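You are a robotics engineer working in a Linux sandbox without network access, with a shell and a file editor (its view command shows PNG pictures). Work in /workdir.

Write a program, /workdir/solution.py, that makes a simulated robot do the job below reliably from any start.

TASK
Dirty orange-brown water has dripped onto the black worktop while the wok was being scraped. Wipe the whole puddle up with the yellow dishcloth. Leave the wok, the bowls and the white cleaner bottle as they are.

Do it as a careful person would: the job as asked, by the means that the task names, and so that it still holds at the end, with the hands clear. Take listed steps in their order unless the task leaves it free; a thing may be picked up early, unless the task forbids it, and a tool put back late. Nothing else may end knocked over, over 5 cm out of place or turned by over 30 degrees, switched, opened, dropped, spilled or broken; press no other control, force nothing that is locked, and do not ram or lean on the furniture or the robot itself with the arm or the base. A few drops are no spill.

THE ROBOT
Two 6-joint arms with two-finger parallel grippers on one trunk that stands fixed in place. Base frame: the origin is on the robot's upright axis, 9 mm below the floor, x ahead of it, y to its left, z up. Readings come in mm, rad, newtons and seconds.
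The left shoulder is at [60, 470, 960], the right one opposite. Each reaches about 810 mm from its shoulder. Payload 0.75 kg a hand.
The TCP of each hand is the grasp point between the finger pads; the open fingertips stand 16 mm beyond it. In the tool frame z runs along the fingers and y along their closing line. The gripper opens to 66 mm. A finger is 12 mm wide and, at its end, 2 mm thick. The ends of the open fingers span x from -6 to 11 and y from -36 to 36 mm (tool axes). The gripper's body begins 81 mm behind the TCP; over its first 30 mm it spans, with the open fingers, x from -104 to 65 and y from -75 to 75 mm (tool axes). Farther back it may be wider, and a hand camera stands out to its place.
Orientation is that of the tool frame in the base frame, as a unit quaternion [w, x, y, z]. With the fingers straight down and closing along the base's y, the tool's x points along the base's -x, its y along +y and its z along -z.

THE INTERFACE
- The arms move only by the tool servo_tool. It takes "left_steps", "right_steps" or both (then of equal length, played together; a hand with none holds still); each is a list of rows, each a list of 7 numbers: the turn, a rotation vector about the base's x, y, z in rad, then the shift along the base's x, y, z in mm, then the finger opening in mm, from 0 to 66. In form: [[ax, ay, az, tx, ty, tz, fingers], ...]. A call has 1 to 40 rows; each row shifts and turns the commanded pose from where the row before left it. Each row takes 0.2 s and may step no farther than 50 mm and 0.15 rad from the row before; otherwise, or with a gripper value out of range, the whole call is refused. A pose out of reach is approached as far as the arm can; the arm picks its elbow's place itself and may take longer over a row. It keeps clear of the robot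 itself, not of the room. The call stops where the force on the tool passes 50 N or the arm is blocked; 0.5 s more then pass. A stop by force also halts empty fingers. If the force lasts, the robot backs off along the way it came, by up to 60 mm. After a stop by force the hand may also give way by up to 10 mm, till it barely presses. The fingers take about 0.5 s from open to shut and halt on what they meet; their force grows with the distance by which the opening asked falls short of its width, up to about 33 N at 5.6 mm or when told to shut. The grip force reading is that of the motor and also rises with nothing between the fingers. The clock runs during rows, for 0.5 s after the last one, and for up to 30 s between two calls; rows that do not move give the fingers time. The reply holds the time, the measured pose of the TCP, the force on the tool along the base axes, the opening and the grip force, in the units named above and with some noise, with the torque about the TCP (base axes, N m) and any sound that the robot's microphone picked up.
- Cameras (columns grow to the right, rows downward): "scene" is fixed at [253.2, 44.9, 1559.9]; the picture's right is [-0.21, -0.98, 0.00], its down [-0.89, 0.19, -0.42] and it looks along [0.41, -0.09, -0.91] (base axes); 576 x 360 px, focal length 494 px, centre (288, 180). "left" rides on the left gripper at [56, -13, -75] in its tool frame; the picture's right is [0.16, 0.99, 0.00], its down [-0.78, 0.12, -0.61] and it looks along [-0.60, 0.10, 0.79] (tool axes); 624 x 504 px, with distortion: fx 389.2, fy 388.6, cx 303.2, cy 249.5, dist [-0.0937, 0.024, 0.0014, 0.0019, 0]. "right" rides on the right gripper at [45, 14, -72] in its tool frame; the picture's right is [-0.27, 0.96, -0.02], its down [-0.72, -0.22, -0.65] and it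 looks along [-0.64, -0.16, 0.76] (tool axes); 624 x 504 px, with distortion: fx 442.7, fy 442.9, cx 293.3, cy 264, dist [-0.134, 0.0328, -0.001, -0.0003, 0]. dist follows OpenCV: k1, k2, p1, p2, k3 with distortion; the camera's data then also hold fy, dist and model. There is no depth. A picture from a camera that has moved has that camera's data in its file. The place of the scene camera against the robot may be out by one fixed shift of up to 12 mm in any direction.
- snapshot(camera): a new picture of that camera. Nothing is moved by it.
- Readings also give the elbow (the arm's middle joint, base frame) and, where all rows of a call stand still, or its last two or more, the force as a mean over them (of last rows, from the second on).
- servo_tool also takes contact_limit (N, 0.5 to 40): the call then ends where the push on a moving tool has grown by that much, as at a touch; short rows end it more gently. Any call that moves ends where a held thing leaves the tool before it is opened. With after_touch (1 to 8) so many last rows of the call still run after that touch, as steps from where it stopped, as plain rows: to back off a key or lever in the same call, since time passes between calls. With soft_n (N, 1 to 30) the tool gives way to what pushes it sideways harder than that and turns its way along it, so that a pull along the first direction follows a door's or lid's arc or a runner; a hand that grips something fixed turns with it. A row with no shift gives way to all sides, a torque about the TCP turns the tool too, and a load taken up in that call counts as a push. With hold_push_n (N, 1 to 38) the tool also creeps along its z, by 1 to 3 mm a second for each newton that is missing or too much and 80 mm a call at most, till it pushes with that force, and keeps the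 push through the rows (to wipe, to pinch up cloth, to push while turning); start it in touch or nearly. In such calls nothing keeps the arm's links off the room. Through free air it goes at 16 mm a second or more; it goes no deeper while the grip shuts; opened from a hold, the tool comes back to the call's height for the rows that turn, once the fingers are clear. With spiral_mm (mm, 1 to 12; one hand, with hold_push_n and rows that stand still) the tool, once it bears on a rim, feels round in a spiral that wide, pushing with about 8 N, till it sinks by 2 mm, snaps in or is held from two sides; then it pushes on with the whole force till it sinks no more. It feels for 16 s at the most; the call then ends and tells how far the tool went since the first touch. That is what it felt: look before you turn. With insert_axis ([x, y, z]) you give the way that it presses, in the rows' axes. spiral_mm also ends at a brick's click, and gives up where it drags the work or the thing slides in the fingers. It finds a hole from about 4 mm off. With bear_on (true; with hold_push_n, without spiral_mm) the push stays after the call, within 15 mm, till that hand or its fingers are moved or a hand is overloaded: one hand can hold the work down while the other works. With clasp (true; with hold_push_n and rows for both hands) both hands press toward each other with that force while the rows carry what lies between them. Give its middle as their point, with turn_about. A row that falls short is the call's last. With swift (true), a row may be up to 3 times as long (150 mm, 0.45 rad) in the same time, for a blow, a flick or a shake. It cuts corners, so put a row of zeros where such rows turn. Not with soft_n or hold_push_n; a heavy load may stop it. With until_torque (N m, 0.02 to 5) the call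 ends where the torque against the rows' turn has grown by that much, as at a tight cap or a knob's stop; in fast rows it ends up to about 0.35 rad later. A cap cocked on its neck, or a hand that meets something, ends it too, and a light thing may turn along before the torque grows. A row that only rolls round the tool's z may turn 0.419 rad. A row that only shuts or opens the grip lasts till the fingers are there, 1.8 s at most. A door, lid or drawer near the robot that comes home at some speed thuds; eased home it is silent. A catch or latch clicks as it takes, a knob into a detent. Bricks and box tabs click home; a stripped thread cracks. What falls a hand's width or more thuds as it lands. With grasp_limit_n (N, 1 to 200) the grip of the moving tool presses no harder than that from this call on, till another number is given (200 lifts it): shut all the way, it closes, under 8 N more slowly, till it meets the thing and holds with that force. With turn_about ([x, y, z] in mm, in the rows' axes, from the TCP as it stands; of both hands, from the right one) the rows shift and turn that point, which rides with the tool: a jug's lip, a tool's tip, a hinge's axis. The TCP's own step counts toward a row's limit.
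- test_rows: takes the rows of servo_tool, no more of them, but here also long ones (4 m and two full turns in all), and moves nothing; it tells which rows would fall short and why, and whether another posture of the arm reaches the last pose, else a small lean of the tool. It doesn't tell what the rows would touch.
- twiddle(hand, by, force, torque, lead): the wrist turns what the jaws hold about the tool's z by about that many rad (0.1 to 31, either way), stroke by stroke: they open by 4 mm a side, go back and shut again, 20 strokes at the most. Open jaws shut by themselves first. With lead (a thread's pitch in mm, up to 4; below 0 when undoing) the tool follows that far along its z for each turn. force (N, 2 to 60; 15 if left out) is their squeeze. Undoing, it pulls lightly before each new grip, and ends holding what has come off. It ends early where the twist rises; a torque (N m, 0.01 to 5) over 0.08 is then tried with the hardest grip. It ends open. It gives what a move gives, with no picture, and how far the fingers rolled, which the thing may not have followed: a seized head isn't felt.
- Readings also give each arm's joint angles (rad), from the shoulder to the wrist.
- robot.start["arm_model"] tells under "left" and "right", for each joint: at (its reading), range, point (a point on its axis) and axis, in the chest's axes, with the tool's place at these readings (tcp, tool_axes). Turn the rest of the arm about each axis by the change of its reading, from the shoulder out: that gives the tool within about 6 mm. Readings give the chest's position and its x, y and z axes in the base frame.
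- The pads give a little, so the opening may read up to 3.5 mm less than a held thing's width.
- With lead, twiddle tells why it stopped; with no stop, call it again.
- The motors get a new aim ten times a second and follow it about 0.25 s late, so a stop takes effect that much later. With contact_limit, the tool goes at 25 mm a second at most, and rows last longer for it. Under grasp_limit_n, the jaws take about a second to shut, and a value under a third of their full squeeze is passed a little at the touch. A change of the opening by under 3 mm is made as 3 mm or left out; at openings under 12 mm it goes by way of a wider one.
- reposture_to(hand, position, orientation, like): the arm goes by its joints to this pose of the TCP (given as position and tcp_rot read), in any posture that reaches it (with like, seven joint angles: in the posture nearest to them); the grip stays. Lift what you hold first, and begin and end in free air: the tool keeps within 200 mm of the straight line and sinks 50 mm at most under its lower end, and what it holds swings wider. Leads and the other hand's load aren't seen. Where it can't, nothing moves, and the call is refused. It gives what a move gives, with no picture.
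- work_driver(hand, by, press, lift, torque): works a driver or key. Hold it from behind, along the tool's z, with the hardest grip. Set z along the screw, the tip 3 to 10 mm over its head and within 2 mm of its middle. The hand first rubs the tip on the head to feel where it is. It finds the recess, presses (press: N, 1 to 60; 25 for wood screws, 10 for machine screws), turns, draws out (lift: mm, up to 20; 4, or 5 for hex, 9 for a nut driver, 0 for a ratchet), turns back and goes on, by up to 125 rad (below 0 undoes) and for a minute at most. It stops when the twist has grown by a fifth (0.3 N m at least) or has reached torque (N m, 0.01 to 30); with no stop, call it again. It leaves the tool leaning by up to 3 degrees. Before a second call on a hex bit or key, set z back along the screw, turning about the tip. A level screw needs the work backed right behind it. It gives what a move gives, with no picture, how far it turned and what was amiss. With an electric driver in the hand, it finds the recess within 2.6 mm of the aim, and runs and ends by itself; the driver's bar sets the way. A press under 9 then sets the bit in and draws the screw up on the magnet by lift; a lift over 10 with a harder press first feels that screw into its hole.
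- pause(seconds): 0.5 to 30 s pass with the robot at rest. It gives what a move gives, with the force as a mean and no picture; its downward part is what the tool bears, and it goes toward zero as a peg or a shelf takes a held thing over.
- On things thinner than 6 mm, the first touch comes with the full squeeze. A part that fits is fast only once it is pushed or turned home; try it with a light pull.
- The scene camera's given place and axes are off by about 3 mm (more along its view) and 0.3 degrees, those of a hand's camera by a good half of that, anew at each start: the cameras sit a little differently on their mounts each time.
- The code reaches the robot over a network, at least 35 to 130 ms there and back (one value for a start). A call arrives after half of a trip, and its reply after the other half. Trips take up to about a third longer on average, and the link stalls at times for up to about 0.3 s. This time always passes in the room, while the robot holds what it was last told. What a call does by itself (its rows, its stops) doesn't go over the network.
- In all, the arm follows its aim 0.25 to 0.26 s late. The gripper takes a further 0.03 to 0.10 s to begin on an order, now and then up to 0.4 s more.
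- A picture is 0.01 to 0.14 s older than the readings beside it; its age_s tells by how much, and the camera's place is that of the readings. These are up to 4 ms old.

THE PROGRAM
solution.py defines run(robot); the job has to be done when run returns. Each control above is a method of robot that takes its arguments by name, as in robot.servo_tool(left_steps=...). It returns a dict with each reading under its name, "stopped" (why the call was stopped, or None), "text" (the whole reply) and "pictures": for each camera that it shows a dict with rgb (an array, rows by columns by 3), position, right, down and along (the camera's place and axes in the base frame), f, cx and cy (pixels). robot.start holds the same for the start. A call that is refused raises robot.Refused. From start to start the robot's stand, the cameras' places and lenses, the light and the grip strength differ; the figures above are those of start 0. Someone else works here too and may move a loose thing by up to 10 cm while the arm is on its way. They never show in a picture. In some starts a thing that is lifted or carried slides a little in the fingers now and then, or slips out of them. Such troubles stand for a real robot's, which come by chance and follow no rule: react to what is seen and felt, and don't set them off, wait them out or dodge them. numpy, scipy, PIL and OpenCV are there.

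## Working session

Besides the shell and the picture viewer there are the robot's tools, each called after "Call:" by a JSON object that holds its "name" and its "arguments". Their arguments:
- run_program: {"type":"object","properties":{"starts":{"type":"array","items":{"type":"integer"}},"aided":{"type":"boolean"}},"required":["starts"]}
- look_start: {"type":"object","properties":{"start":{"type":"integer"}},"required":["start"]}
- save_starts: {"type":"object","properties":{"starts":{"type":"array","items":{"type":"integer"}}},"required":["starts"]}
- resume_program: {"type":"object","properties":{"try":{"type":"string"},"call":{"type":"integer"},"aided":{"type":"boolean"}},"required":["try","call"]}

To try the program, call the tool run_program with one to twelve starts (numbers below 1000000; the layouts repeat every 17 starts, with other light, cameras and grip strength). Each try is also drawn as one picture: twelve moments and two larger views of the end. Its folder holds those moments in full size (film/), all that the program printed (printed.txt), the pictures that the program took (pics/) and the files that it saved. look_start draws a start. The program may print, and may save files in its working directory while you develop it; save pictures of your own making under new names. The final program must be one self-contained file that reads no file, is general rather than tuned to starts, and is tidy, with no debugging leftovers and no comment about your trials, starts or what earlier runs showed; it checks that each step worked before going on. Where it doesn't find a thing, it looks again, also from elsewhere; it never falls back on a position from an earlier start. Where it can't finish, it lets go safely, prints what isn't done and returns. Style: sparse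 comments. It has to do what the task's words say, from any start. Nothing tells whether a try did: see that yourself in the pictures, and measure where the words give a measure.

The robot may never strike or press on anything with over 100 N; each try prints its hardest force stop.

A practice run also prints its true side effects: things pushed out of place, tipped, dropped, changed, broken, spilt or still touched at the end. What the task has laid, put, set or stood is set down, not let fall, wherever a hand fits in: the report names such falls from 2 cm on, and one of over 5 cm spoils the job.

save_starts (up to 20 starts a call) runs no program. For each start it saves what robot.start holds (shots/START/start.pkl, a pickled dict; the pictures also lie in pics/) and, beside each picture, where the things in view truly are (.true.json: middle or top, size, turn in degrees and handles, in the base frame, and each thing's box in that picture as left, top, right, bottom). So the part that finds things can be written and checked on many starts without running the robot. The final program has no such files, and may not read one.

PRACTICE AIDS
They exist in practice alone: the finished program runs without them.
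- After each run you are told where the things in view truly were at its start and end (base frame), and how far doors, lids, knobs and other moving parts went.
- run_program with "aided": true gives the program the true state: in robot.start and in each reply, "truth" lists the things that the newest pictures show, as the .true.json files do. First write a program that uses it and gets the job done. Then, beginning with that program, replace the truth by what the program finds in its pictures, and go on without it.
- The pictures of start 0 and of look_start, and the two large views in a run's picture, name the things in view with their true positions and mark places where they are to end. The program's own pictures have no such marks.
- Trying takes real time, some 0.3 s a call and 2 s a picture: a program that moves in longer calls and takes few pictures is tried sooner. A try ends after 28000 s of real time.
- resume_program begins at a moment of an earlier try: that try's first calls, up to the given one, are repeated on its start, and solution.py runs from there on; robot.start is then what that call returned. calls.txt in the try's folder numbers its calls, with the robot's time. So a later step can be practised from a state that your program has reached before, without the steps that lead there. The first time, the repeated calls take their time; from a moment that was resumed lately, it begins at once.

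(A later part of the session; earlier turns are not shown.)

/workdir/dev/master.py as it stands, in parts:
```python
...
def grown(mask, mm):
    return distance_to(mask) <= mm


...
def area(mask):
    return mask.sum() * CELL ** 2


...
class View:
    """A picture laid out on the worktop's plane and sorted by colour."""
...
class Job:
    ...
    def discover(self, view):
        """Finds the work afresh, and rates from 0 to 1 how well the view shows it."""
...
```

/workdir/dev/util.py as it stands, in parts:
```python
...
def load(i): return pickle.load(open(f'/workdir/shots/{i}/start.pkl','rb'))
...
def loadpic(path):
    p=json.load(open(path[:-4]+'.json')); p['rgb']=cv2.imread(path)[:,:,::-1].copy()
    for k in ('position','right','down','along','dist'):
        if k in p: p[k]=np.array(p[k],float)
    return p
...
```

View /workdir/dev/a.png

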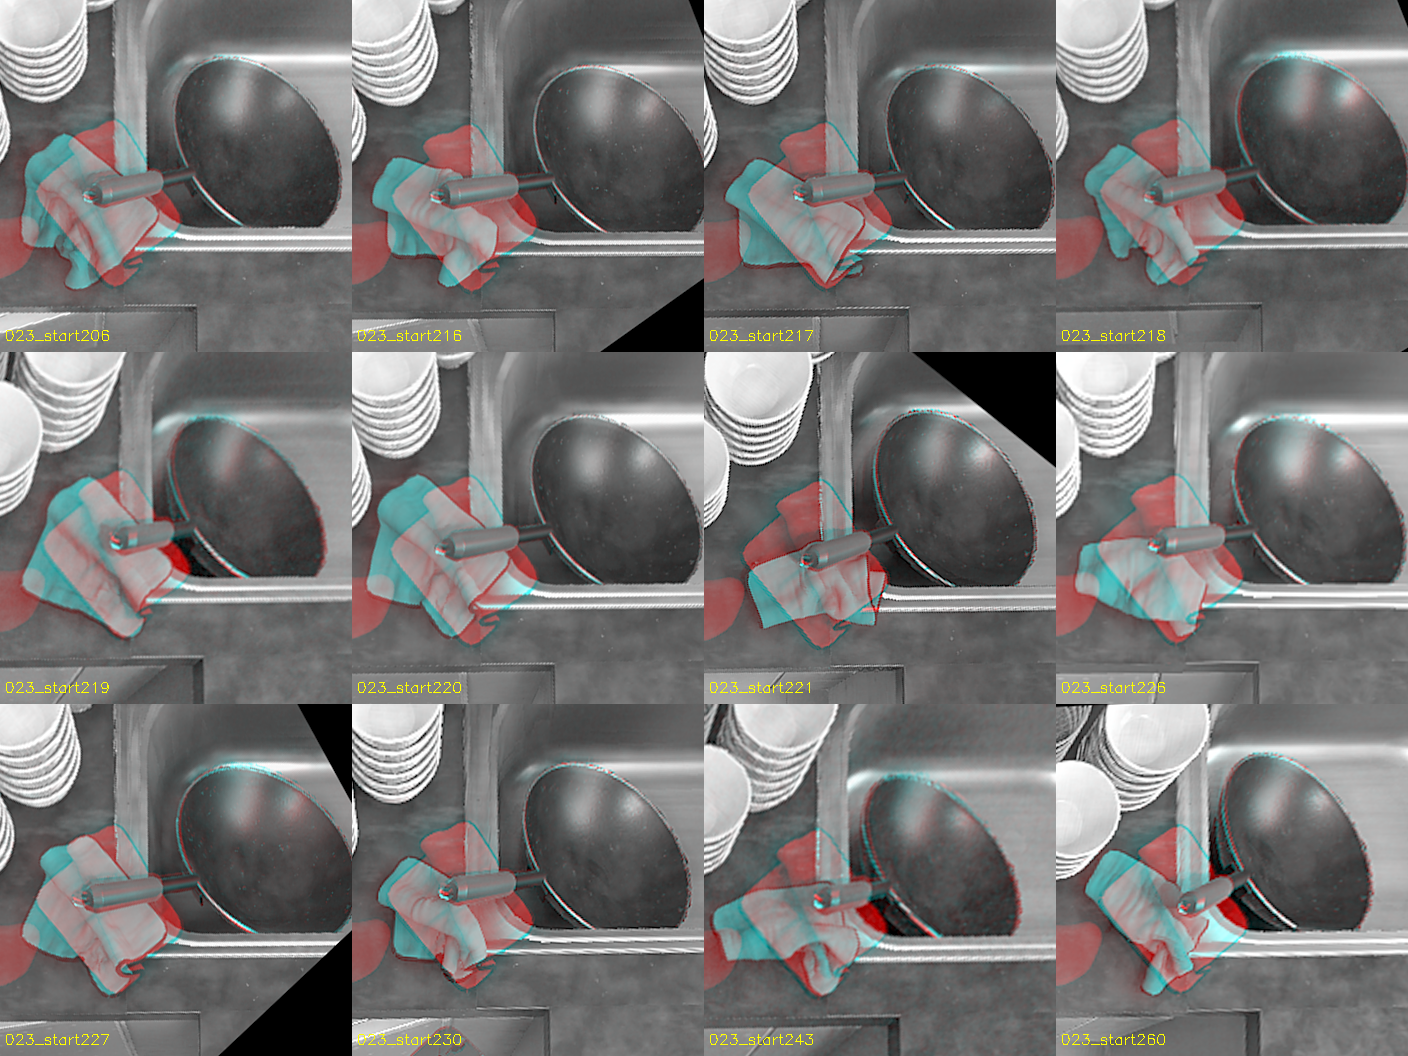

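View /workdir/dev/sheet.png

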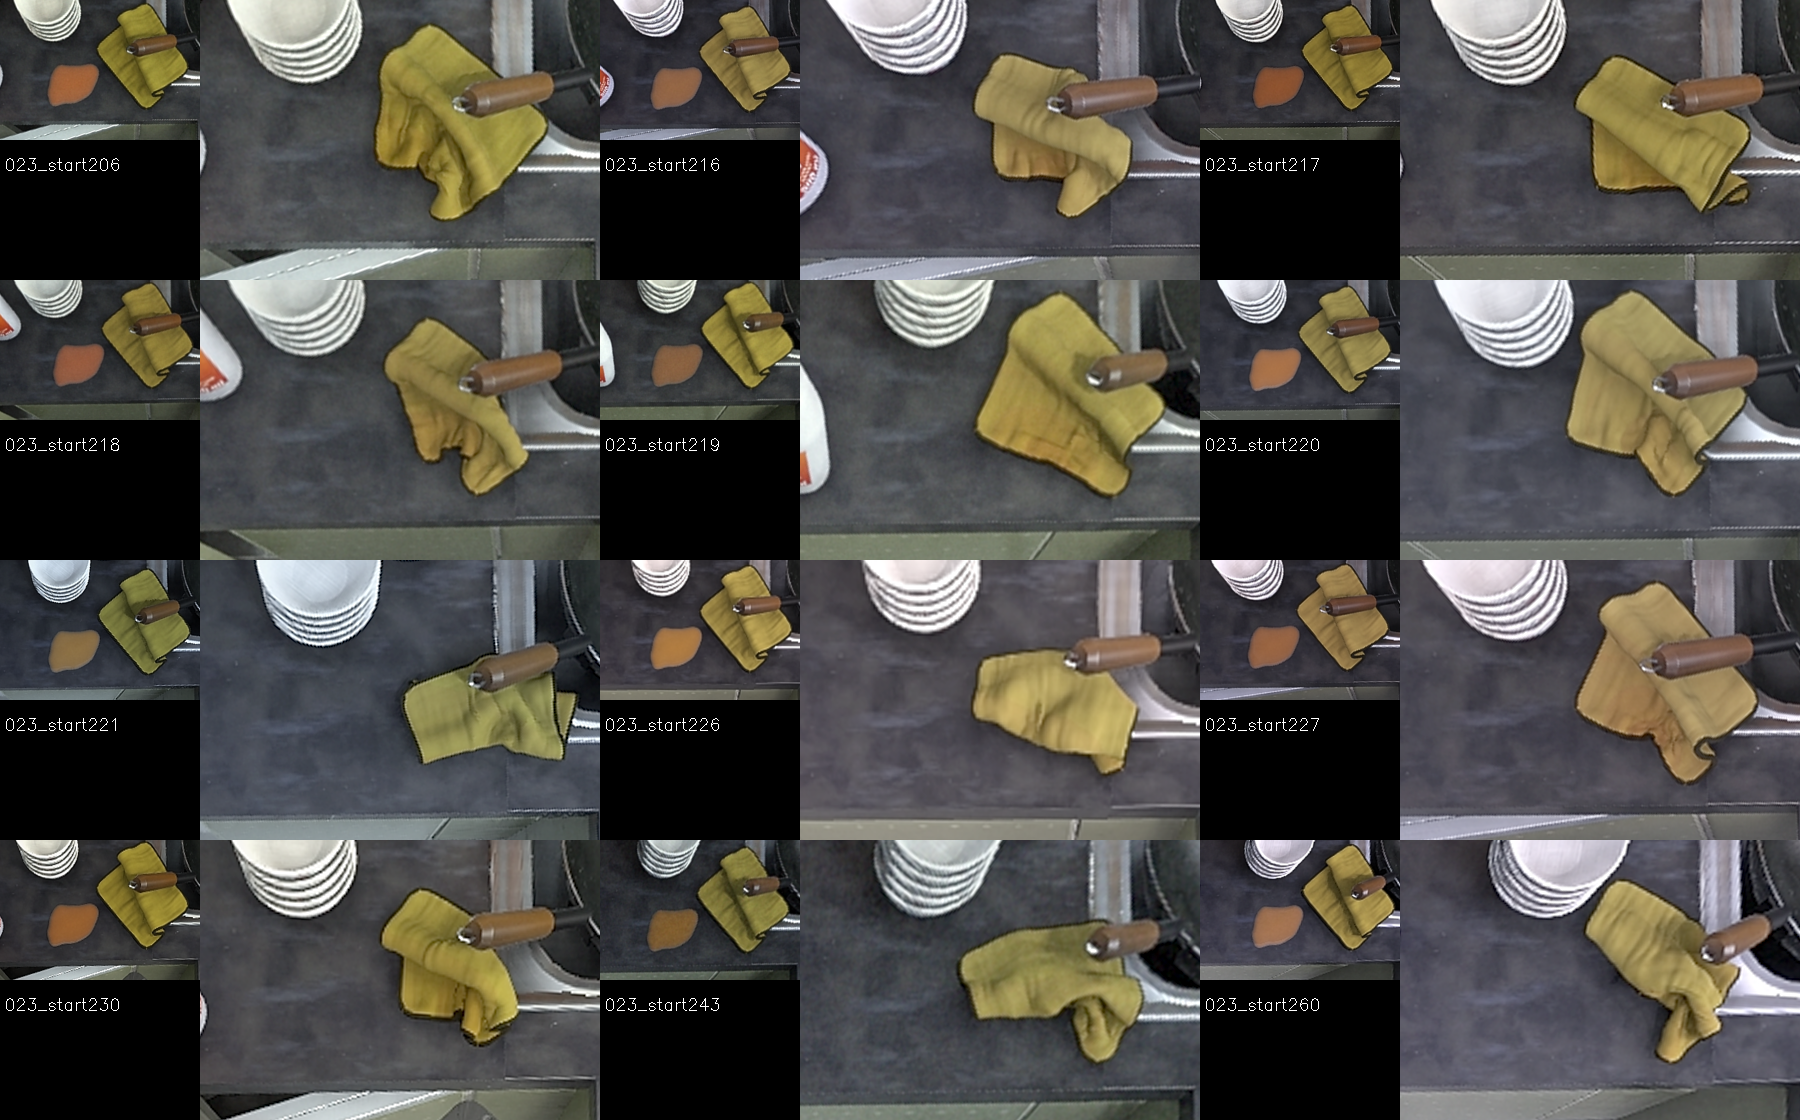

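```bash
cd /workdir && cat solution.py
```

```text
"""Wipes the puddle off the worktop with the yellow dishcloth and puts the cloth back."""
from itertools import product

import cv2
import numpy as np
from scipy import ndimage, sparse
from scipy.sparse.csgraph import connected_components, dijkstra
from scipy.spatial import cKDTree
from scipy.spatial.transform import Rotation

WORKTOP_GUESS = 755.0  # for aiming only: the height to work at is felt at each grasp
CELL, SIZE = 2.0, 520  # top view: mm a cell, cells a side
TALLEST = 205.0
YELLOW = 47.0  # hue in degrees
TRUNK_FRONT, TRUNK_TOP = 180.0, 840.0
TIP = 16.0
TRAVEL, PARK, HOVER = 260.0, 300.0, 80.0
OPEN = 60.0
PRESS = 4.0
PRESS_SAG = 11.0  # how far the command lies below the fingertips after pressing
SPACING, SWING, LEAN = 10.0, np.radians(12), np.radians(7)  # steps between planned poses
TILTS = np.radians(43) - LEAN * np.arange(5)
UP = np.array([0.0, 0.0, 1.0])


class GiveUp(Exception):
    """The job can't be finished."""


class Retry(Exception):
    """A step failed: let go, look again and go on from what is seen."""


def norm(v):
    return np.linalg.norm(v, axis=-1)


def unit(v):
    return v / np.maximum(norm(v), 1e-9)[..., None]


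def bearing(v):
    return np.arctan2(v[1], v[0])


def toward(angle):
    return np.array([np.cos(angle), np.sin(angle)])


def facing(heading, tilt):
    """Fingers down, leaning so that they point toward the heading, their tips level."""
    return Rotation.from_euler("ZY", [heading, np.pi - tilt])


def at(xy, z):
    return np.concatenate([xy[..., :2], np.full(xy.shape[:-1] + (1,), z)], -1)


def way_out(tips, turn):
    """From the worktop back along the fingers, then up over everything."""
    back = -turn.apply(UP)
    high = at(tips + (HOVER + 40) * back, WORKTOP_GUESS + TRAVEL)
    return np.stack([tips, tips + HOVER / 2 * back, tips + HOVER * back, (tips + HOVER * back + high) / 2, high])


def distance_to(mask):
    return CELL * cv2.distanceTransform((~mask).astype(np.uint8), cv2.DIST_L2, 5).clip(0, 2 * SIZE)


def grown(mask, mm):
    return distance_to(mask) <= mm


def opened(mask, mm):
    return grown(~grown(~mask, mm), mm)


def closed(mask, mm):
    return ~opened(~mask, mm)


def area(mask):
    return mask.sum() * CELL ** 2


def blobs(mask, least_area):
    labels, _ = ndimage.label(mask)
    sizes = np.bincount(labels.ravel()) * CELL ** 2
    return [labels == k for k in range(1, len(sizes)) if sizes[k] >= least_area]


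def joined_to(mask, seed):
    labels, _ = ndimage.label(mask)
    return mask & np.isin(labels, np.unique(labels[seed]))


def hull(mask):
    filled = np.zeros(mask.shape, np.uint8)
    cv2.fillConvexPoly(filled, cv2.convexHull(cv2.findNonZero(mask.astype(np.uint8))), 1)
    return filled > 0


def project(camera, points):
    rays = points - camera["position"]
    depth = np.maximum(rays @ camera["along"], 1.0)
    x = np.clip(rays @ camera["right"] / depth, -1.3, 1.3)
    y = np.clip(rays @ camera["down"] / depth, -1.3, 1.3)
    k1, k2 = camera.get("dist", (0.0, 0.0))[:2]
    r2 = np.minimum(x * x + y * y, 1.7)
    bend = 1 + k1 * r2 + k2 * r2 * r2
    u = camera["cx"] + camera["f"] * x * bend
    v = camera["cy"] + camera.get("fy", camera["f"]) * y * bend
    rows, columns = camera["rgb"].shape[:2]
    return u, v, (depth > 1) & (u > 2) & (u < columns - 3) & (v > 2) & (v < rows - 3)


def placed(camera, turn, position):
    axes = {key: turn.apply(np.array(camera[key], float)) for key in ("right", "down", "along")}
    return {**camera, **axes, "position": position}


def blocked(eye, points, centres, radii):
    """Which of the points lie behind one of the spheres, seen from the eye."""
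    offsets = centres - eye
    along = unit(points - eye) @ offsets.T
    return ((along > 0) & (norm(offsets) ** 2 - along ** 2 < radii ** 2)).any(-1)


def white_balance(rgb):
    high, low = rgb.max(2), rgb.min(2)
    neutral = (low > 0.7 * high) & (high > 130) & (high < 250)
    white = rgb[neutral].mean(0) if neutral.sum() > 100 else np.ones(3)
    return (white.mean() / white).astype(np.float32)


class View:
    """A picture laid out on the worktop's plane and sorted by colour."""

    def __init__(self, grid, picture, balance, spheres=None):
        self.eye = np.array(picture["position"], float)
        u, v, self.seen = project(picture, grid)
        rgb = cv2.remap(picture["rgb"].astype(np.float32), u.astype(np.float32),
                        v.astype(np.float32), cv2.INTER_LINEAR)
        self.rgb = cv2.GaussianBlur(rgb, (0, 0), 0.7) * balance
        if spheres is not None:
            self.seen &= ~blocked(self.eye, grid[2::4, 2::4], *spheres).repeat(4, 0).repeat(4, 1)
        self.hue, saturation, self.value = cv2.split(cv2.cvtColor(self.rgb, cv2.COLOR_RGB2HSV))
        self.warmth = self.rgb[..., 0] - self.rgb[..., 2]
        self.coloured = (saturation > 0.36) & (self.value > 45) & (self.hue < 63)
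        self.white = (saturation < 0.25) & (self.value > 160)

    def yellow(self, cloth_hue):
        return self.coloured & (self.hue > cloth_hue - 7)


class Worktop:
    """What has been found on the worktop, as masks over a grid on its plane."""

    def __init__(self, scene):
        self.z = WORKTOP_GUESS
        eye, along = np.array(scene["position"], float), np.array(scene["along"], float)
        self.focus = (eye + along * (self.z - eye[2]) / along[2])[:2]
        self.focus[0] = max(self.focus[0], TRUNK_FRONT + 200)
        self.corner = self.focus - CELL * SIZE / 2
        self.xy = self.corner + CELL * np.moveaxis(np.indices((SIZE, SIZE)), 0, -1)
        self.grid = at(self.xy, self.z)
        self.nothing = np.zeros((SIZE, SIZE), bool)
        self.cloth = self.puddle = self.wet = self.wood = self.things = self.nothing
        self.room = distance_to(self.nothing)
        self.cloth_hue = YELLOW
        self.handle = self.inward = self.along = None

    def cell(self, xy):
        index = np.clip(np.round((xy[..., :2] - self.corner) / CELL).astype(int), 0, SIZE - 1)
        return index[..., 0], index[..., 1]

    def centre(self, mask):
        return self.xy[mask].mean(0)

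    def around(self, xy, mm):
        mask = self.nothing.copy()
        mask[self.cell(xy)] = True
        return grown(mask, mm)

    def likeliest(self, masks):
        return min(masks, default=self.nothing,
                   key=lambda m: norm(self.centre(m) - self.focus) + norm(self.centre(m)) - 2 * np.sqrt(area(m)))

    def find_cloth(self, view):
        yellow = view.yellow(self.cloth_hue)
        found = [hull(b) for b in blobs(closed(opened(yellow, 4), 18), 2000)
                 if np.median(view.value[b]) > 70]
        core = self.likeliest([b for b in found if area(b) < 40000 and yellow[b].mean() > 0.4])
        if not core.any():
            return False
        stained = view.coloured & grown(core, 50) & ~grown(self.wet | self.wood, 6)
        self.cloth = hull(joined_to(opened(stained, 6) | core, core)) if self.puddle.any() else core
        return True

    def find_puddle(self, view):
        self.cloth_hue = np.median(view.hue[self.cloth & view.coloured])
        orange = view.coloured & ~view.yellow(self.cloth_hue) & ~self.cloth
        found = []
        for blob in blobs(opened(orange, 6), 1000):
            rim = grown(blob, 14) & ~grown(blob | self.cloth, 6)
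            shade = view.value[~grown(~blob, 5)]
            if (rim.any() and np.mean(view.value[rim] < 0.75 * np.median(shade)) > 0.8
                    and shade.std() < 0.13 * shade.mean() and distance_to(~blob).max() > 20):
                found.append(blob)
        self.puddle = self.wet = self.likeliest(found)
        return self.puddle.any()

    def find_edge(self, view):
        """The direction of the worktop's front edge: the clearest straight line just before the puddle."""
        middle = self.centre(self.puddle)

        def clarity(angle):
            inward, along = toward(angle), toward(angle + np.pi / 2)
            fronts = (self.xy[self.puddle] @ inward).min() - np.arange(14, 56, 2)
            lines = fronts[:, None, None] * inward + (middle @ along + np.arange(-160, 161, 4))[:, None] * along
            inner, outer = self.cell(lines + 3 * inward), self.cell(lines - 3 * inward)
            contrast = (view.rgb[inner] - view.rgb[outer]) * (view.seen[inner] & view.seen[outer])[..., None]
            return norm(contrast.clip(-8, 8).mean(1)).max()

        angle = max(bearing(middle) + np.radians(np.arange(-40, 41)), key=clarity)
        self.inward, along = toward(angle), toward(angle + np.pi / 2)
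        self.along = along * np.sign(along @ (middle - self.centre(self.cloth)))

    def inland(self, xy):
        """How far the points lie behind the puddle's front end."""
        return xy @ self.inward - (self.xy[self.puddle] @ self.inward).min()

    def find_handle(self, view):
        """The wok's wooden handle, which rises from the sink toward the puddle."""
        brown = view.coloured & (view.hue < self.cloth_hue - 11) & ~grown(self.puddle, 6)
        near = grown(self.cloth, 110)
        found = [b for b in blobs(opened(closed(brown, 4), 6), 700)
                 if area(b) < 7000 and near[b].mean() > 0.5 and view.white[grown(b, 10) & ~b].mean() < 0.2]
        if not found:
            return False
        self.wood = min(found, key=lambda b: norm(self.centre(b) - self.centre(self.cloth)))
        middle = self.centre(self.wood)
        axis = np.linalg.svd(self.xy[self.wood] - middle, full_matrices=False)[2][0]
        axis *= np.sign(axis @ (self.centre(self.puddle) - middle))
        span = (self.xy[self.wood] - middle) @ axis
        ends = at(middle + np.outer([span.min(), span.max() + 5], axis), self.z)
        self.handle = ends + (view.eye - ends) * np.array([[35.0], [90.0]]) / (view.eye[2] - self.z)
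        return True

    def outlines(self, view):
        flat = grown(self.cloth | self.puddle | self.wood, 8)
        black = np.median(view.value[grown(self.puddle, 30) & ~flat])
        light = (view.value > max(1.9 * black, 125)) | (view.coloured & ~view.yellow(self.cloth_hue))
        found = [b for b in blobs(opened(closed(light & ~flat, 6), 26), 0)
                 if self.inland(self.centre(b)) > -80 and self.inland(self.xy[b]).max() > -10]
        found = np.any([self.nothing] + found, axis=0)
        shaded = opened(closed((view.value > 1.6 * black) & ~flat, 6), 12)
        return joined_to(found | (shaded & grown(found, 30) & (self.inland(self.xy) > -30)), found)

    def hidden(self, view):
        """The worktop behind and beyond the puddle that the view doesn't show."""
        return ~view.seen & (self.inland(self.xy) > 0) & ((self.xy - self.centre(self.puddle)) @ self.along > -70)

    def find_things(self, view):
        """The bowls, the bottle and what may stand unseen. Rims overhang, so outlines are drawn toward the eye."""
        self.things = self.outlines(view) | self.hidden(view)
        behind = self.xy + 24 * unit(self.xy - view.eye[:2])
        self.room = distance_to(self.things | self.things[self.cell(behind)])

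    def find_water(self, view):
        """Renews the wet mask wherever the view shows the bare worktop."""
        near = grown(self.puddle | self.wet, 50) & (self.inland(self.xy) > -25)
        cloth = joined_to(closed(view.coloured, 4), opened(view.yellow(self.cloth_hue), 4) | ~view.seen)
        bare = near & view.seen & ~grown(cloth, 8) & ~grown(self.wood, 30) & ~grown(self.things, 14)
        dry = bare & ~view.coloured
        if area(dry) < 1000:
            return
        warmer = view.warmth - np.percentile(view.warmth[dry], 40)
        lighter = view.rgb[..., 0] - np.median(view.rgb[..., 0][dry])
        reddish = bare & (warmer > 6.5) & (lighter > 5) & (view.rgb[..., 0] > view.rgb[..., 1])
        drops = blobs(reddish & (warmer + 0.5 * lighter > 16.5), 8)
        self.wet = np.any([self.wet & ~bare] + drops, axis=0)

    def clearance(self, centres, radii):
        x, z = centres[..., 0], centres[..., 2]
        gap = np.hypot(self.room[self.cell(centres)], np.maximum(z - self.z - TALLEST, 0))
        gap = np.minimum(gap, 15 + np.hypot(np.maximum(x - TRUNK_FRONT, 0), np.maximum(z - TRUNK_TOP, 0)))
        if self.handle is not None:
            root, span = self.handle[0], self.handle[1] - self.handle[0]
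            share = np.clip((centres - root) @ span / (span @ span), -0.6, 1)
            gap = np.minimum(gap, norm(centres - root - share[..., None] * span) - 13)
        return (gap - radii).min(-1)


class Hand:
    """One arm: its readings, its commanded pose and its shape. Places are those of the fingertips."""

    def __init__(self, name, start):
        self.name = name
        self.read(start)
        self.aim, self.aim_turn, self.opening = self.tcp, self.turn, 66.0
        model = start["arm_model"][name]
        shoulder, elbow, wrist = np.array(model["point"])[[1, 3, 5]]
        self.shoulder = shoulder + start["chest position"]
        self.upper, self.fore = norm(elbow - shoulder), norm(wrist - elbow)
        self.length = norm(model["tcp"] - wrist) + TIP
        camera, back = start["pictures"][name], self.turn.inv()
        self.camera = placed(camera, back, back.apply(camera["position"] - self.tcp))

    def read(self, reply):
        w, x, y, z = reply[self.name + "_tcp_rot"]
        self.turn = Rotation.from_quat([x, y, z, w])
        self.tcp = np.array(reply[self.name + "_position"], float)
        self.tip = self.tcp + TIP * self.turn.apply(UP)
        self.width = reply[self.name + "_gripper_width"]

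    def rows(self, tip, turn, step):
        tcp = tip - TIP * turn.apply(UP)
        shift, twist = tcp - self.aim, (turn * self.aim_turn.inv()).as_rotvec()
        count = int(max(norm(shift) / step, norm(twist) / 0.12)) + 1
        self.aim, self.aim_turn = tcp, turn
        return [(np.r_[twist, shift] / count).tolist() + [self.opening]] * count

    def rows_along(self, poses, z, step):
        return [row for pose in poses for row in self.rows(at(pose, z), facing(*pose[2:]), step)]

    def still(self, count):
        return [[0.0] * 6 + [self.opening]] * count

    def joints(self, tips, turn):
        wrist = tips - self.length * turn.apply(UP)
        ahead, span = unit(wrist - self.shoulder), norm(wrist - self.shoulder)[..., None]
        out = np.minimum((self.upper ** 2 - self.fore ** 2 + span ** 2) / (2 * span), self.upper)
        rise = np.sqrt(self.upper ** 2 - out ** 2) * unit(UP - ahead * ahead[..., 2:])
        return self.shoulder + out * ahead + rise, wrist

    def reaches(self, tips, turn):
        """Within reach, with the wrist neither straight nor rolled over."""
        elbow, wrist = self.joints(tips, turn)
        forearm, pointing = unit(wrist - elbow), turn.apply(UP)
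        bend = np.arccos(np.clip(forearm @ pointing, -1, 1))
        under = unit(forearm * forearm[..., 2:] - UP) @ pointing
        return ((norm(wrist - self.shoulder) < 0.965 * (self.upper + self.fore))
                & (norm((wrist - self.shoulder)[..., :2]) > 170)
< truncated lines 345-526 >
...angle in np.radians(np.arange(-60, 61, 15))), key=cost), turn

    def vantage(self, hand):
        points, weights = self.sight_lines()
        focus, best = self.top.focus, (-np.inf, None)
        options = product(np.radians([-45, -25, 0, 25, 45]), (90, 140, 200, 280, 400),
                          np.radians([-30, -15, 0, 15, 30]), np.radians([-10, 0, 10, 20, 30]))
        for side, back, swing, tilt in options:
            heading = bearing(focus) + side
            pose = at(focus - back * toward(heading), self.top.z + 350), facing(heading + swing, tilt)
            if hand.reaches(*pose) and pose[0][0] > TRUNK_FRONT:
                camera = hand.camera_at(*pose)
                shown = project(camera, points)[2] & ~blocked(camera["position"], points, *hand.finger_spheres(*pose))
                score = weights @ shown / weights.sum() - 0.0002 * back - 0.03 * abs(side)
                best = max(best, (score, pose), key=lambda pair: pair[0])
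        return best[1]

    def scene_view(self, allowance=20):
        shapes = [hand.spheres(hand.tip, hand.turn, hand.width, whole_arm=True) for hand in self.hands]
        centres, radii = (np.concatenate(part) for part in zip(*shapes))
        return View(self.top.grid, self.picture("scene"), self.balance["scene"], (centres, radii + allowance))

    def hand_view(self, hand, picture, fix):
        eye = picture["position"]
        centres, radii = hand.finger_spheres(hand.tip, hand.turn)
        return View(self.top.grid, placed(picture, fix, eye), self.balance[hand.name],
                    (eye + fix.apply(centres - eye), radii))

    def line_up(self, hand, picture, scene):
        """The turn of a hand's camera that lays the cloth and the water where the scene camera shows them."""
        top, fix, reach = self.top, Rotation.identity(), 35
        warm = (scene.warmth > 22) & (scene.hue < 63)
        shown = np.where(warm, 1.0, np.where(scene.white, 0.0, -1.0)) * scene.seen
        for swings in (np.arange(-9, 10, 3), np.arange(-2, 3)):
            view = self.hand_view(hand, picture, fix)
            if not (top.find_cloth(view) and (top.puddle.any() or top.find_puddle(view))):
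                break
            marks = (view.coloured & grown(top.cloth | top.puddle, 40)).astype(np.float32)
            middle = top.centre(marks > 0)
            trials = []
            for swing in swings:
                pivot = ((middle - top.corner) / CELL)[::-1].tolist()
                turned = cv2.warpAffine(marks, cv2.getRotationMatrix2D(pivot, float(swing), 1), (SIZE, SIZE))
                fit = cv2.matchTemplate(shown.astype(np.float32), turned[reach:-reach, reach:-reach], cv2.TM_CCORR)
                trials.append((fit.max(), swing, np.unravel_index(fit.argmax(), fit.shape)))
            score, swing, index = max(trials)
            if not self.surveyed:
                top.puddle = top.nothing
            if score < 0.2 * marks.sum():
                break
            ray = at(middle, top.z) - picture["position"]
            yaw = Rotation.from_euler("z", swing, degrees=True)
            lean = np.cross(unit(yaw.apply(ray)), unit(ray + at(CELL * (np.array(index) - reach), 0)))
            fix = Rotation.from_rotvec(lean) * yaw * fix
        return fix

    def look(self, lookout):
        """A view from the scene camera or, given a lookout, from that hand's camera."""
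        self.travel({hand: self.parking(hand) for hand in self.hands})
        self.scene = self.scene_view()
        if lookout is None:
            return self.scene
        hand = lookout["hand"]
        self.travel({hand: lookout["pose"]})
        picture = self.picture(hand.name)
        if "fix" not in lookout:
            self.balance[hand.name] = white_balance(picture["rgb"])
            lookout["fix"] = self.line_up(hand, picture, self.scene)
        return self.hand_view(hand, picture, lookout["fix"])

    def lookouts(self):
        yield self.lookout
        yield None
        for hand in sorted(self.hands, key=lambda h: norm(h.shoulder[:2] - self.top.focus)) * 2:
            pose = self.vantage(hand)
            if pose is not None:
                yield {"hand": hand, "pose": pose}

    def discover(self, view):
        """Finds the work afresh, and rates from 0 to 1 how well the view shows it."""
        top = self.top
        top.puddle = top.wet = top.wood = top.nothing
        top.cloth_hue, top.handle = YELLOW, None
        if not top.find_cloth(view):
            return 0.0
        has_puddle = top.find_puddle(view)
        top.focus = top.centre(top.cloth)
        if not has_puddle:
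            return 0.0
        top.focus = 0.35 * top.focus + 0.65 * top.centre(top.puddle)
        top.find_edge(view)
        has_handle = top.find_handle(view)
        top.find_things(view)
        from_front = (view.eye[:2] - top.focus) @ top.inward < 0
        whole = view.seen[grown(top.cloth | top.puddle, 10)].mean() > 0.97
        surroundings = min(distance_to(top.hidden(view))[top.puddle].min() / 90, 1)
        return np.mean([1, has_handle, from_front, whole, surroundings])

    def first_survey(self):
        view = View(self.top.grid, self.robot.start["pictures"]["scene"], self.balance["scene"])
        best = (0.1 * self.discover(view), None, view)
        for lookout in self.lookouts():
            view = self.look(lookout)
            best = max(best, (self.discover(view), lookout, view), key=lambda entry: entry[0])
            if best[0] > 0.95:
                break
        rating, self.lookout, best_view = best
        if not rating:
            raise GiveUp("the cloth or the puddle is nowhere to be seen")
        self.surveyed = True
        if best_view is not view:
            self.discover(best_view)
            self.survey()

    def survey(self):
        for lookout in self.lookouts():
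            view = self.look(lookout)
            if self.top.find_cloth(view):
                self.top.find_things(view)
                self.top.find_water(view)
                return
        raise GiveUp("the cloth is nowhere to be seen")

    def check_unmoved(self, cloth_too):
        top, before, now = self.top, self.scene, self.scene_view()
        changed = top.outlines(now) & ~grown(top.outlines(before), 12) & now.white & ~before.white
        if cloth_too:
            changed |= ((now.yellow(top.cloth_hue) ^ before.yellow(top.cloth_hue))
                        & (now.coloured ^ before.coloured) & grown(top.cloth, 110))
        if area(opened(changed & now.seen & before.seen & top.around(top.focus, 320), 6)) > 500:
            raise Retry("something has been moved")

    # Planning

    def resting_place(self):
        """Where the cloth lies, or beside the puddle if it lies on it."""
        puddle = self.top.centre(self.top.puddle)
        offset = self.top.centre(self.top.cloth) - puddle
        return puddle + unit(offset) * max(norm(offset), 150)

    def plan(self, margin):
        """Chooses the hand, and gives the poses in which it takes the cloth and leaves it."""
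        top = self.top
        home = self.resting_place() if self.home is None else self.home
        # The cloth goes back a little short of its place, so that it doesn't push the wok by the handle.
        homeward = home - top.centre(top.cloth) + 8 * top.along + 8 * top.inward
        zone = hull(grown(top.puddle | top.wet, 55) | top.cloth | top.around(home, 80))
        zone = (zone & (top.inland(top.xy) > 8)) | (top.cloth & (top.inland(top.xy) > -12))
        marks = SPACING * np.arange(-40, 41)
        front = top.focus + (12 - top.inland(top.focus)) * top.inward
        spots = (front + marks[:, None, None] * top.inward + marks[:, None] * top.along).reshape(-1, 2)
        to_cover = top.xy[::3, ::3][(grown(top.wet, 15) & zone)[::3, ::3]]
        options = []
        for hand in self.hands:
            roadmap = Roadmap(top, hand, spots[zone[top.cell(spots)]], margin, self.failures)
            cost, grasp = roadmap.best_grasp(homeward)
            if grasp is not None:
                gaps = roadmap.shortfall(to_cover) if len(to_cover) else np.zeros(1)
                options.append((cost + 1.5 * gaps.mean() + 0.3 * gaps.max(), roadmap, grasp))
        if not options:
            raise Retry("no hand can get at the cloth")
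        _, self.roadmap, grasp = min(options, key=lambda option: option[0])
        return grasp, grasp + [*homeward, 0, 0]

    def strokes(self):
        """Ends of strokes over the water: its middle, then lane by lane from back to front, and the middle again."""
        top = self.top
        length, width = top.xy[top.wet] @ top.along, top.xy[top.wet] @ top.inward
        middle, half = (width.min() + width.max()) / 2 + 5, max(np.ptp(width) / 2 - 10, 20)
        lanes = middle + np.linspace(half, -half, 2 * int(np.ceil(half / 40)))
        span = [length.min() - 25, length.max() + 40]
        return [lane * top.inward + end * top.along for count, lane in enumerate([middle, *lanes, middle])
                for end in (span[::-1] if count % 2 else span)]

    # Working

    def check_grip(self):
        if self.hand.width < 1.2:
            raise Retry("the cloth isn't in the fingers")

    def bear_down(self):
        hand = self.hand
        for _ in range(7):
            before = hand.tip[2]
            self.press(hand.still(4))
            if hand.tip[2] < self.top.z - 25:
                break
            if before - hand.tip[2] < 1.5 and hand.tip[2] < self.level + 25:
                self.level, self.lowest = hand.tip[2], min(self.lowest, hand.tip[2])
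                return
        raise Retry("the fingers didn't come down on the worktop")

    def take_cloth(self, grasp):
        hand, turn = self.roadmap.hand, facing(*grasp[2:])
        above, _, hover, _, high = way_out(at(grasp, self.level + 10), turn)
        self.travel({other: self.parking(other) for other in self.hands if other is not hand})
        self.hand, self.pose, hand.opening = hand, grasp, OPEN
        self.move(hand.rows(high, turn, 40) + hand.still(1) + hand.rows(hover, turn, 30))
        if norm(hand.tip - hover) > 14:
            hand.aim = hand.aim + 0.7 * (hand.tip - hover)
            self.move(hand.rows(hover, turn, 15))
        if norm(hand.tip - hover) > 25:
            raise Retry("the hand didn't get to the cloth")
        self.check_unmoved(cloth_too=True)
        self.move(hand.rows(above, turn, 10))
        self.move(hand.rows(above - 25 * UP, turn, 5), contact_limit=8, may_stop=True)
        self.bear_down()
        if self.home is None:
            self.home = self.resting_place()
        hand.opening = 0.0
        self.press(hand.still(3))
        self.check_grip()

    def slide(self, goal):
        """Eases the pressure and draws the cloth along the worktop."""
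        hand, path = self.hand, self.roadmap.route(self.pose, goal, 12)
        rows = hand.rows_along([self.pose], self.level + 26, 20) + hand.rows_along(path, self.level + 18, 20)
        self.pose = path[-1]
        self.move(rows + hand.rows_along([self.pose], self.level - 6, 12))
        self.check_grip()

    def rub(self, goal, step):
        """Presses the cloth along to the goal, and makes up for what friction holds the hand back by."""
        hand, path = self.hand, self.roadmap.route(self.pose, goal, step)
        self.pose = path[-1]
        self.press(hand.rows_along(path, hand.tip[2] - PRESS_SAG, 10))
        self.check_grip()
        lag = self.pose[:2] - hand.tip[:2]
        if hand.tip[2] < self.lowest - 20 or norm(lag) > 45:
            raise Retry("the hand left its stroke")
        if norm(lag) > 10:
            self.press(hand.rows_along([self.pose + [*lag, 0, 0]], hand.tip[2] - PRESS_SAG, 8))

    def wipe(self):
        top, ends = self.top, self.strokes()
        self.check_unmoved(cloth_too=False)
        # The heading is kept, so that the cloth doesn't swing round the wok's handle as it comes out.
        self.slide(np.r_[ends[0], self.pose[2]])
        self.bear_down()
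        passed = [self.hand.tip]
        for count, end in enumerate(ends[1:]):
            self.rub(end, 8 if count else 6)
            passed.append(self.hand.tip)
        top.wet = top.wet & ~hull(top.around(np.array(passed), 40))
        self.wipes += 1

    def let_go(self):
        hand = self.hand
        if hand is None:
            return
        if hand.opening == 0:
            eased = hand.rows(hand.tip + 16 * UP, hand.aim_turn, 15)
            hand.opening = 45.0
            self.move(eased + hand.still(2), may_stop=True)
        _, _, hover, _, high = way_out(hand.tip, hand.aim_turn)
        if hover[2] < high[2]:
            self.move(hand.rows(hover, hand.aim_turn, 20) + hand.rows(high + 20 * UP, hand.aim_turn, 35), may_stop=True)
        self.hand = None

    def use_cloth(self, margin):
        top = self.top
        grasp, rest = self.plan(margin)
        self.take_cloth(grasp)
        if self.is_dry():
            self.slide(rest)
        elif (self.roadmap.shortfall(top.xy[top.wet]).max() > 60
              and norm(top.centre(top.cloth) - top.centre(top.wet)) > 110):
            # This hand can't cover the water: bring the cloth to where the other can take it.
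            self.slide(top.centre(top.wet))
        else:
            for _ in range(2):
                self.wipe()
                self.slide(rest)
                if self.lookout is None:
                    top.find_water(self.scene_view(allowance=-8))
                if self.is_dry():
                    break

    def is_dry(self):
        """A speck that outlasts several wipes is taken for a mark in the worktop."""
        return area(self.top.wet) <= 20 * max(self.wipes - 2, 0)

    def cloth_is_back(self):
        top = self.top
        return norm(top.centre(top.cloth) - self.home) < 50 and top.cloth[top.puddle].mean() < 0.15

    def work(self):
        tidied = 0
        for margin in (28, 28, 28, 24, 24, 20, 20, 20, 16, 16, None):
            try:
                if self.surveyed:
                    self.survey()
                else:
                    self.first_survey()
                if self.is_dry() and (self.cloth_is_back() or tidied == 2):
                    return
                if margin is not None:
                    tidied += self.is_dry()
                    self.use_cloth(margin)
            except Retry as trouble:
                print("Starting over:", trouble)
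                if self.hand is not None:
                    self.failures.append(self.pose)
            self.let_go()
        raise GiveUp("no attempts are left")


def run(robot):
    job = Job(robot)
    try:
        job.work()
        print("The puddle is wiped up" + ("." if job.cloth_is_back() else ", but the cloth isn't back in its place."))
    except GiveUp as reason:
        job.let_go()
        wiped = job.home is not None and job.is_dry()
        print("Not done:", "the cloth isn't put back;" if wiped else "the puddle isn't all wiped up;", reason)
```

```bash
cd /workdir && for d in runs/023_*; do [ -d $d ] && { echo "== $d"; cat $d/printed.txt | tail -5; ls $d/pics | grep -c png; }; done; ls runs/023_start243 runs/023_start243/pics; cat dev/wet.py; cat dev/filmtop.py
```

```text
== runs/023_start206
The puddle is wiped up.
10
== runs/023_start216
The puddle is wiped up.
8
== runs/023_start217
The puddle is wiped up.
8
== runs/023_start218
The puddle is wiped up.
10
== runs/023_start219
The puddle is wiped up.
8
== runs/023_start220
The puddle is wiped up.
10
== runs/023_start221
The puddle is wiped up.
12
== runs/023_start226
The puddle is wiped up.
12
== runs/023_start227
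The puddle is wiped up.
8
== runs/023_start230
The puddle is wiped up.
10
== runs/023_start243
The puddle is wiped up, but the cloth isn't back in its place.
12
== runs/023_start260
The puddle is wiped up.
8
runs/023_start243:
calls.txt
film
film.png
pics
printed.txt
solution.py

runs/023_start243/pics:
000_left.json
000_left.png
000_right.json
000_right.png
000_scene.json
000_scene.png
002_scene.json
002_scene.png
004_scene.json
004_scene.png
010_scene.json
010_scene.png
032_scene.json
032_scene.png
037_scene.json
037_scene.png
039_scene.json
039_scene.png
051_scene.json
051_scene.png
054_scene.json
054_scene.png
066_scene.json
066_scene.png
from util import *
import sys,glob
import master as S
from multiprocessing import Pool
class Fake:
    def __init__(s,st): s.start=st
def one(r):
    cv2.setNumThreads(1)
    k=int(r.split('start')[1]); pics=sorted(glob.glob(r+'/pics/*_scene.png'))
    st=dict(load(k%17)); st['pictures']=dict(st['pictures']); st['pictures']['scene']=loadpic(pics[0])
    J=S.Job(Fake(st)); t=J.top; first,last,bal=pics[1],pics[-1],J.balance['scene']
    end=sorted(glob.glob(r+'/pics/*.png'))[-1]
    if 'scene' not in end:
        hp=sorted(glob.glob(r+'/pics/*_'+end.split('_')[-1])); first,last=hp[1],hp[-1]; bal=S.white_balance(loadpic(first)['rgb'])
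    if J.discover(S.View(t.grid,loadpic(first),bal))<0.5: return r[14:]+' no view'
    v=S.View(t.grid,loadpic(last),bal); t.wet=t.nothing; t.find_cloth(v); t.find_things(v); t.find_water(v)
    c,R=frame(k)
    return f"{r[14:]}{'(hand)' if 'scene' not in end else ''}: {[(int(S.area(b)),(R[:2,:2]@(t.centre(b)-c[:2])).round().tolist()) for b in S.blobs(t.wet,1)]}"
if __name__=='__main__':
    runs=[r for a in sys.argv[1:] for r in sorted(glob.glob(f'/workdir/runs/{a}*'))]
    with Pool(4) as p: res=p.map(one,runs)
    print(len(res)); print('\n'.join(m for m in res if not m.endswith(': []') or 'hand' in m))
import sys,glob
sys.path.insert(0,'/workdir/dev')
from util import *
r='/workdir/runs/'+sys.argv[1]; k=int(r.split('start')[1]); c,R=frame(k)
p=loadpic(r+'/pics/000_scene.png'); t=[]
for f in sorted(glob.glob(r+'/film/*.png'))[2:10]:
    q=dict(p); q['rgb']=cv2.resize(cv2.imread(f)[:,:,::-1],p['rgb'].shape[1::-1],interpolation=cv2.INTER_AREA)
    im=(255*(ortho(q,c+R[1]*40,c[2],R[0][:2],half=200,res=1.)/255.)**.6).astype(np.uint8)[50:-50].copy()
    cv2.drawMarker(im,(240,150),(0,0,255)); cv2.putText(im,f.split('/')[-1],(4,14),0,.5,(0,0,255),1); t.append(im)
cv2.imwrite('/workdir/dev/sheet.png',np.vstack([np.hstack(t[:4]),np.hstack(t[4:])]))
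```

```bash
cd /workdir/dev && cat > corner.py <<'EOF'
from util import *
import sys,glob
import master as S
class Fake:
    def __init__(s,st): s.start=st
tiles=[]
for r in sorted(glob.glob(f'/workdir/runs/{sys.argv[1]}*')):
    k=int(r.split('start')[1]); pics=sorted(glob.glob(r+'/pics/*_scene.png'))
    st=dict(load(k%17)); st['pictures']=dict(st['pictures']); st['pictures']['scene']=loadpic(pics[0])
    J=S.Job(Fake(st)); t=J.top; bal=J.balance['scene']
    J.discover(S.View(t.grid,loadpic(pics[1]),bal))
    pud=t.puddle
    def dry(p):
        v=S.View(t.grid,p,bal)
        ref=S.grown(pud,40)&~S.grown(pud|t.cloth,10)
        v0=S.View(t.grid,loadpic(pics[1]),bal)
        base=np.median(v0.rgb[ref],0)
        return np.abs(v.rgb-base).max(-1)<14
    end=dry(loadpic(pics[-1]))
    ever=end.copy()
    for f in pics[4:]: ever|=dry(loadpic(f))
    p=loadpic(pics[0])
    film=ever.copy()
    for f in sorted(glob.glob(r+'/film/*.png'))[5:12]:
        q=dict(p); q['rgb']=cv2.resize(cv2.imread(f)[:,:,::-1],p['rgb'].shape[1::-1],interpolation=cv2.INTER_AREA)
        film|=dry(q)
    print(r[14:],'puddle mm2',int(S.area(pud)),'seen dry at end %.1f%%'%(100*end[pud].mean()),'with mid pics %.1f%%'%(100*ever[pud].mean()),'with film %.1f%%'%(100*film[pud].mean()))
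EOF
python3 corner.py 023; python3 filmtop.py 023_start220; cp sheet.png a.png; python3 filmtop.py 023_start243; cut -c1-170 ../runs/023_start243/calls.txt
```

```text
023_start206 puddle mm2 6184 seen dry at end 80.1% with mid pics 88.9% with film 94.7%
023_start216 puddle mm2 5748 seen dry at end 92.6% with mid pics 93.9% with film 99.6%
023_start217 puddle mm2 6016 seen dry at end 84.9% with mid pics 85.2% with film 100.0%
023_start218 puddle mm2 5828 seen dry at end 97.3% with mid pics 99.9% with film 100.0%
023_start219 puddle mm2 5596 seen dry at end 72.2% with mid pics 72.7% with film 86.4%
023_start220 puddle mm2 6072 seen dry at end 78.4% with mid pics 95.3% with film 97.2%
023_start221 puddle mm2 5852 seen dry at end 96.2% with mid pics 98.6% with film 100.0%
023_start226 puddle mm2 6072 seen dry at end 75.0% with mid pics 98.5% with film 99.7%
023_start227 puddle mm2 5876 seen dry at end 89.7% with mid pics 90.0% with film 100.0%
023_start230 puddle mm2 6272 seen dry at end 96.2% with mid pics 99.2% with film 100.0%
023_start243 puddle mm2 6076 seen dry at end 71.2% with mid pics 99.3% with film 100.0%
023_start260 puddle mm2 5628 seen dry at end 93.5% with mid pics 94.3% with film 95.5%
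1 3.2 s servo_tool
2 3.4 s snapshot
3 8.4 s servo_tool
4 8.5 s snapshot
5 11.0 s servo_tool
6 12.9 s servo_tool
7 14.3 s servo_tool
8 16.8 s servo_tool
9 16.9 s snapshot
10 20.9 s servo_tool
11 22.3 s servo_tool
12 23.7 s servo_tool
13 30.4 s servo_tool
14 31.4 s servo_tool
15 33.2 s servo_tool
16 38.7 s servo_tool
17 39.7 s servo_tool
18 42.4 s servo_tool
19 43.4 s servo_tool
20 49.0 s servo_tool
21 50.1 s servo_tool
22 51.9 s servo_tool
23 57.0 s servo_tool
24 58.0 s servo_tool
25 61.4 s servo_tool
26 61.6 s snapshot
27 63.3 s servo_tool
28 65.9 s servo_tool
29 68.6 s servo_tool
30 68.7 s snapshot
31 73.3 s servo_tool
32 73.4 s snapshot
33 75.7 s servo_tool
34 77.5 s servo_tool
35 78.9 s servo_tool
36 81.7 s servo_tool
37 84.7 s servo_tool
38 86.3 s servo_tool
39 89.0 s servo_tool
40 91.8 s servo_tool
41 92.0 s snapshot
42 97.6 s servo_tool
43 97.8 s snapshot
44 100.3 s servo_tool
45 102.4 s servo_tool
46 103.8 s servo_tool
47 106.5 s servo_tool
48 108.9 s servo_tool
49 115.2 s servo_tool
50 118.0 s servo_tool
51 121.6 s servo_tool
52 121.8 s snapshot
```

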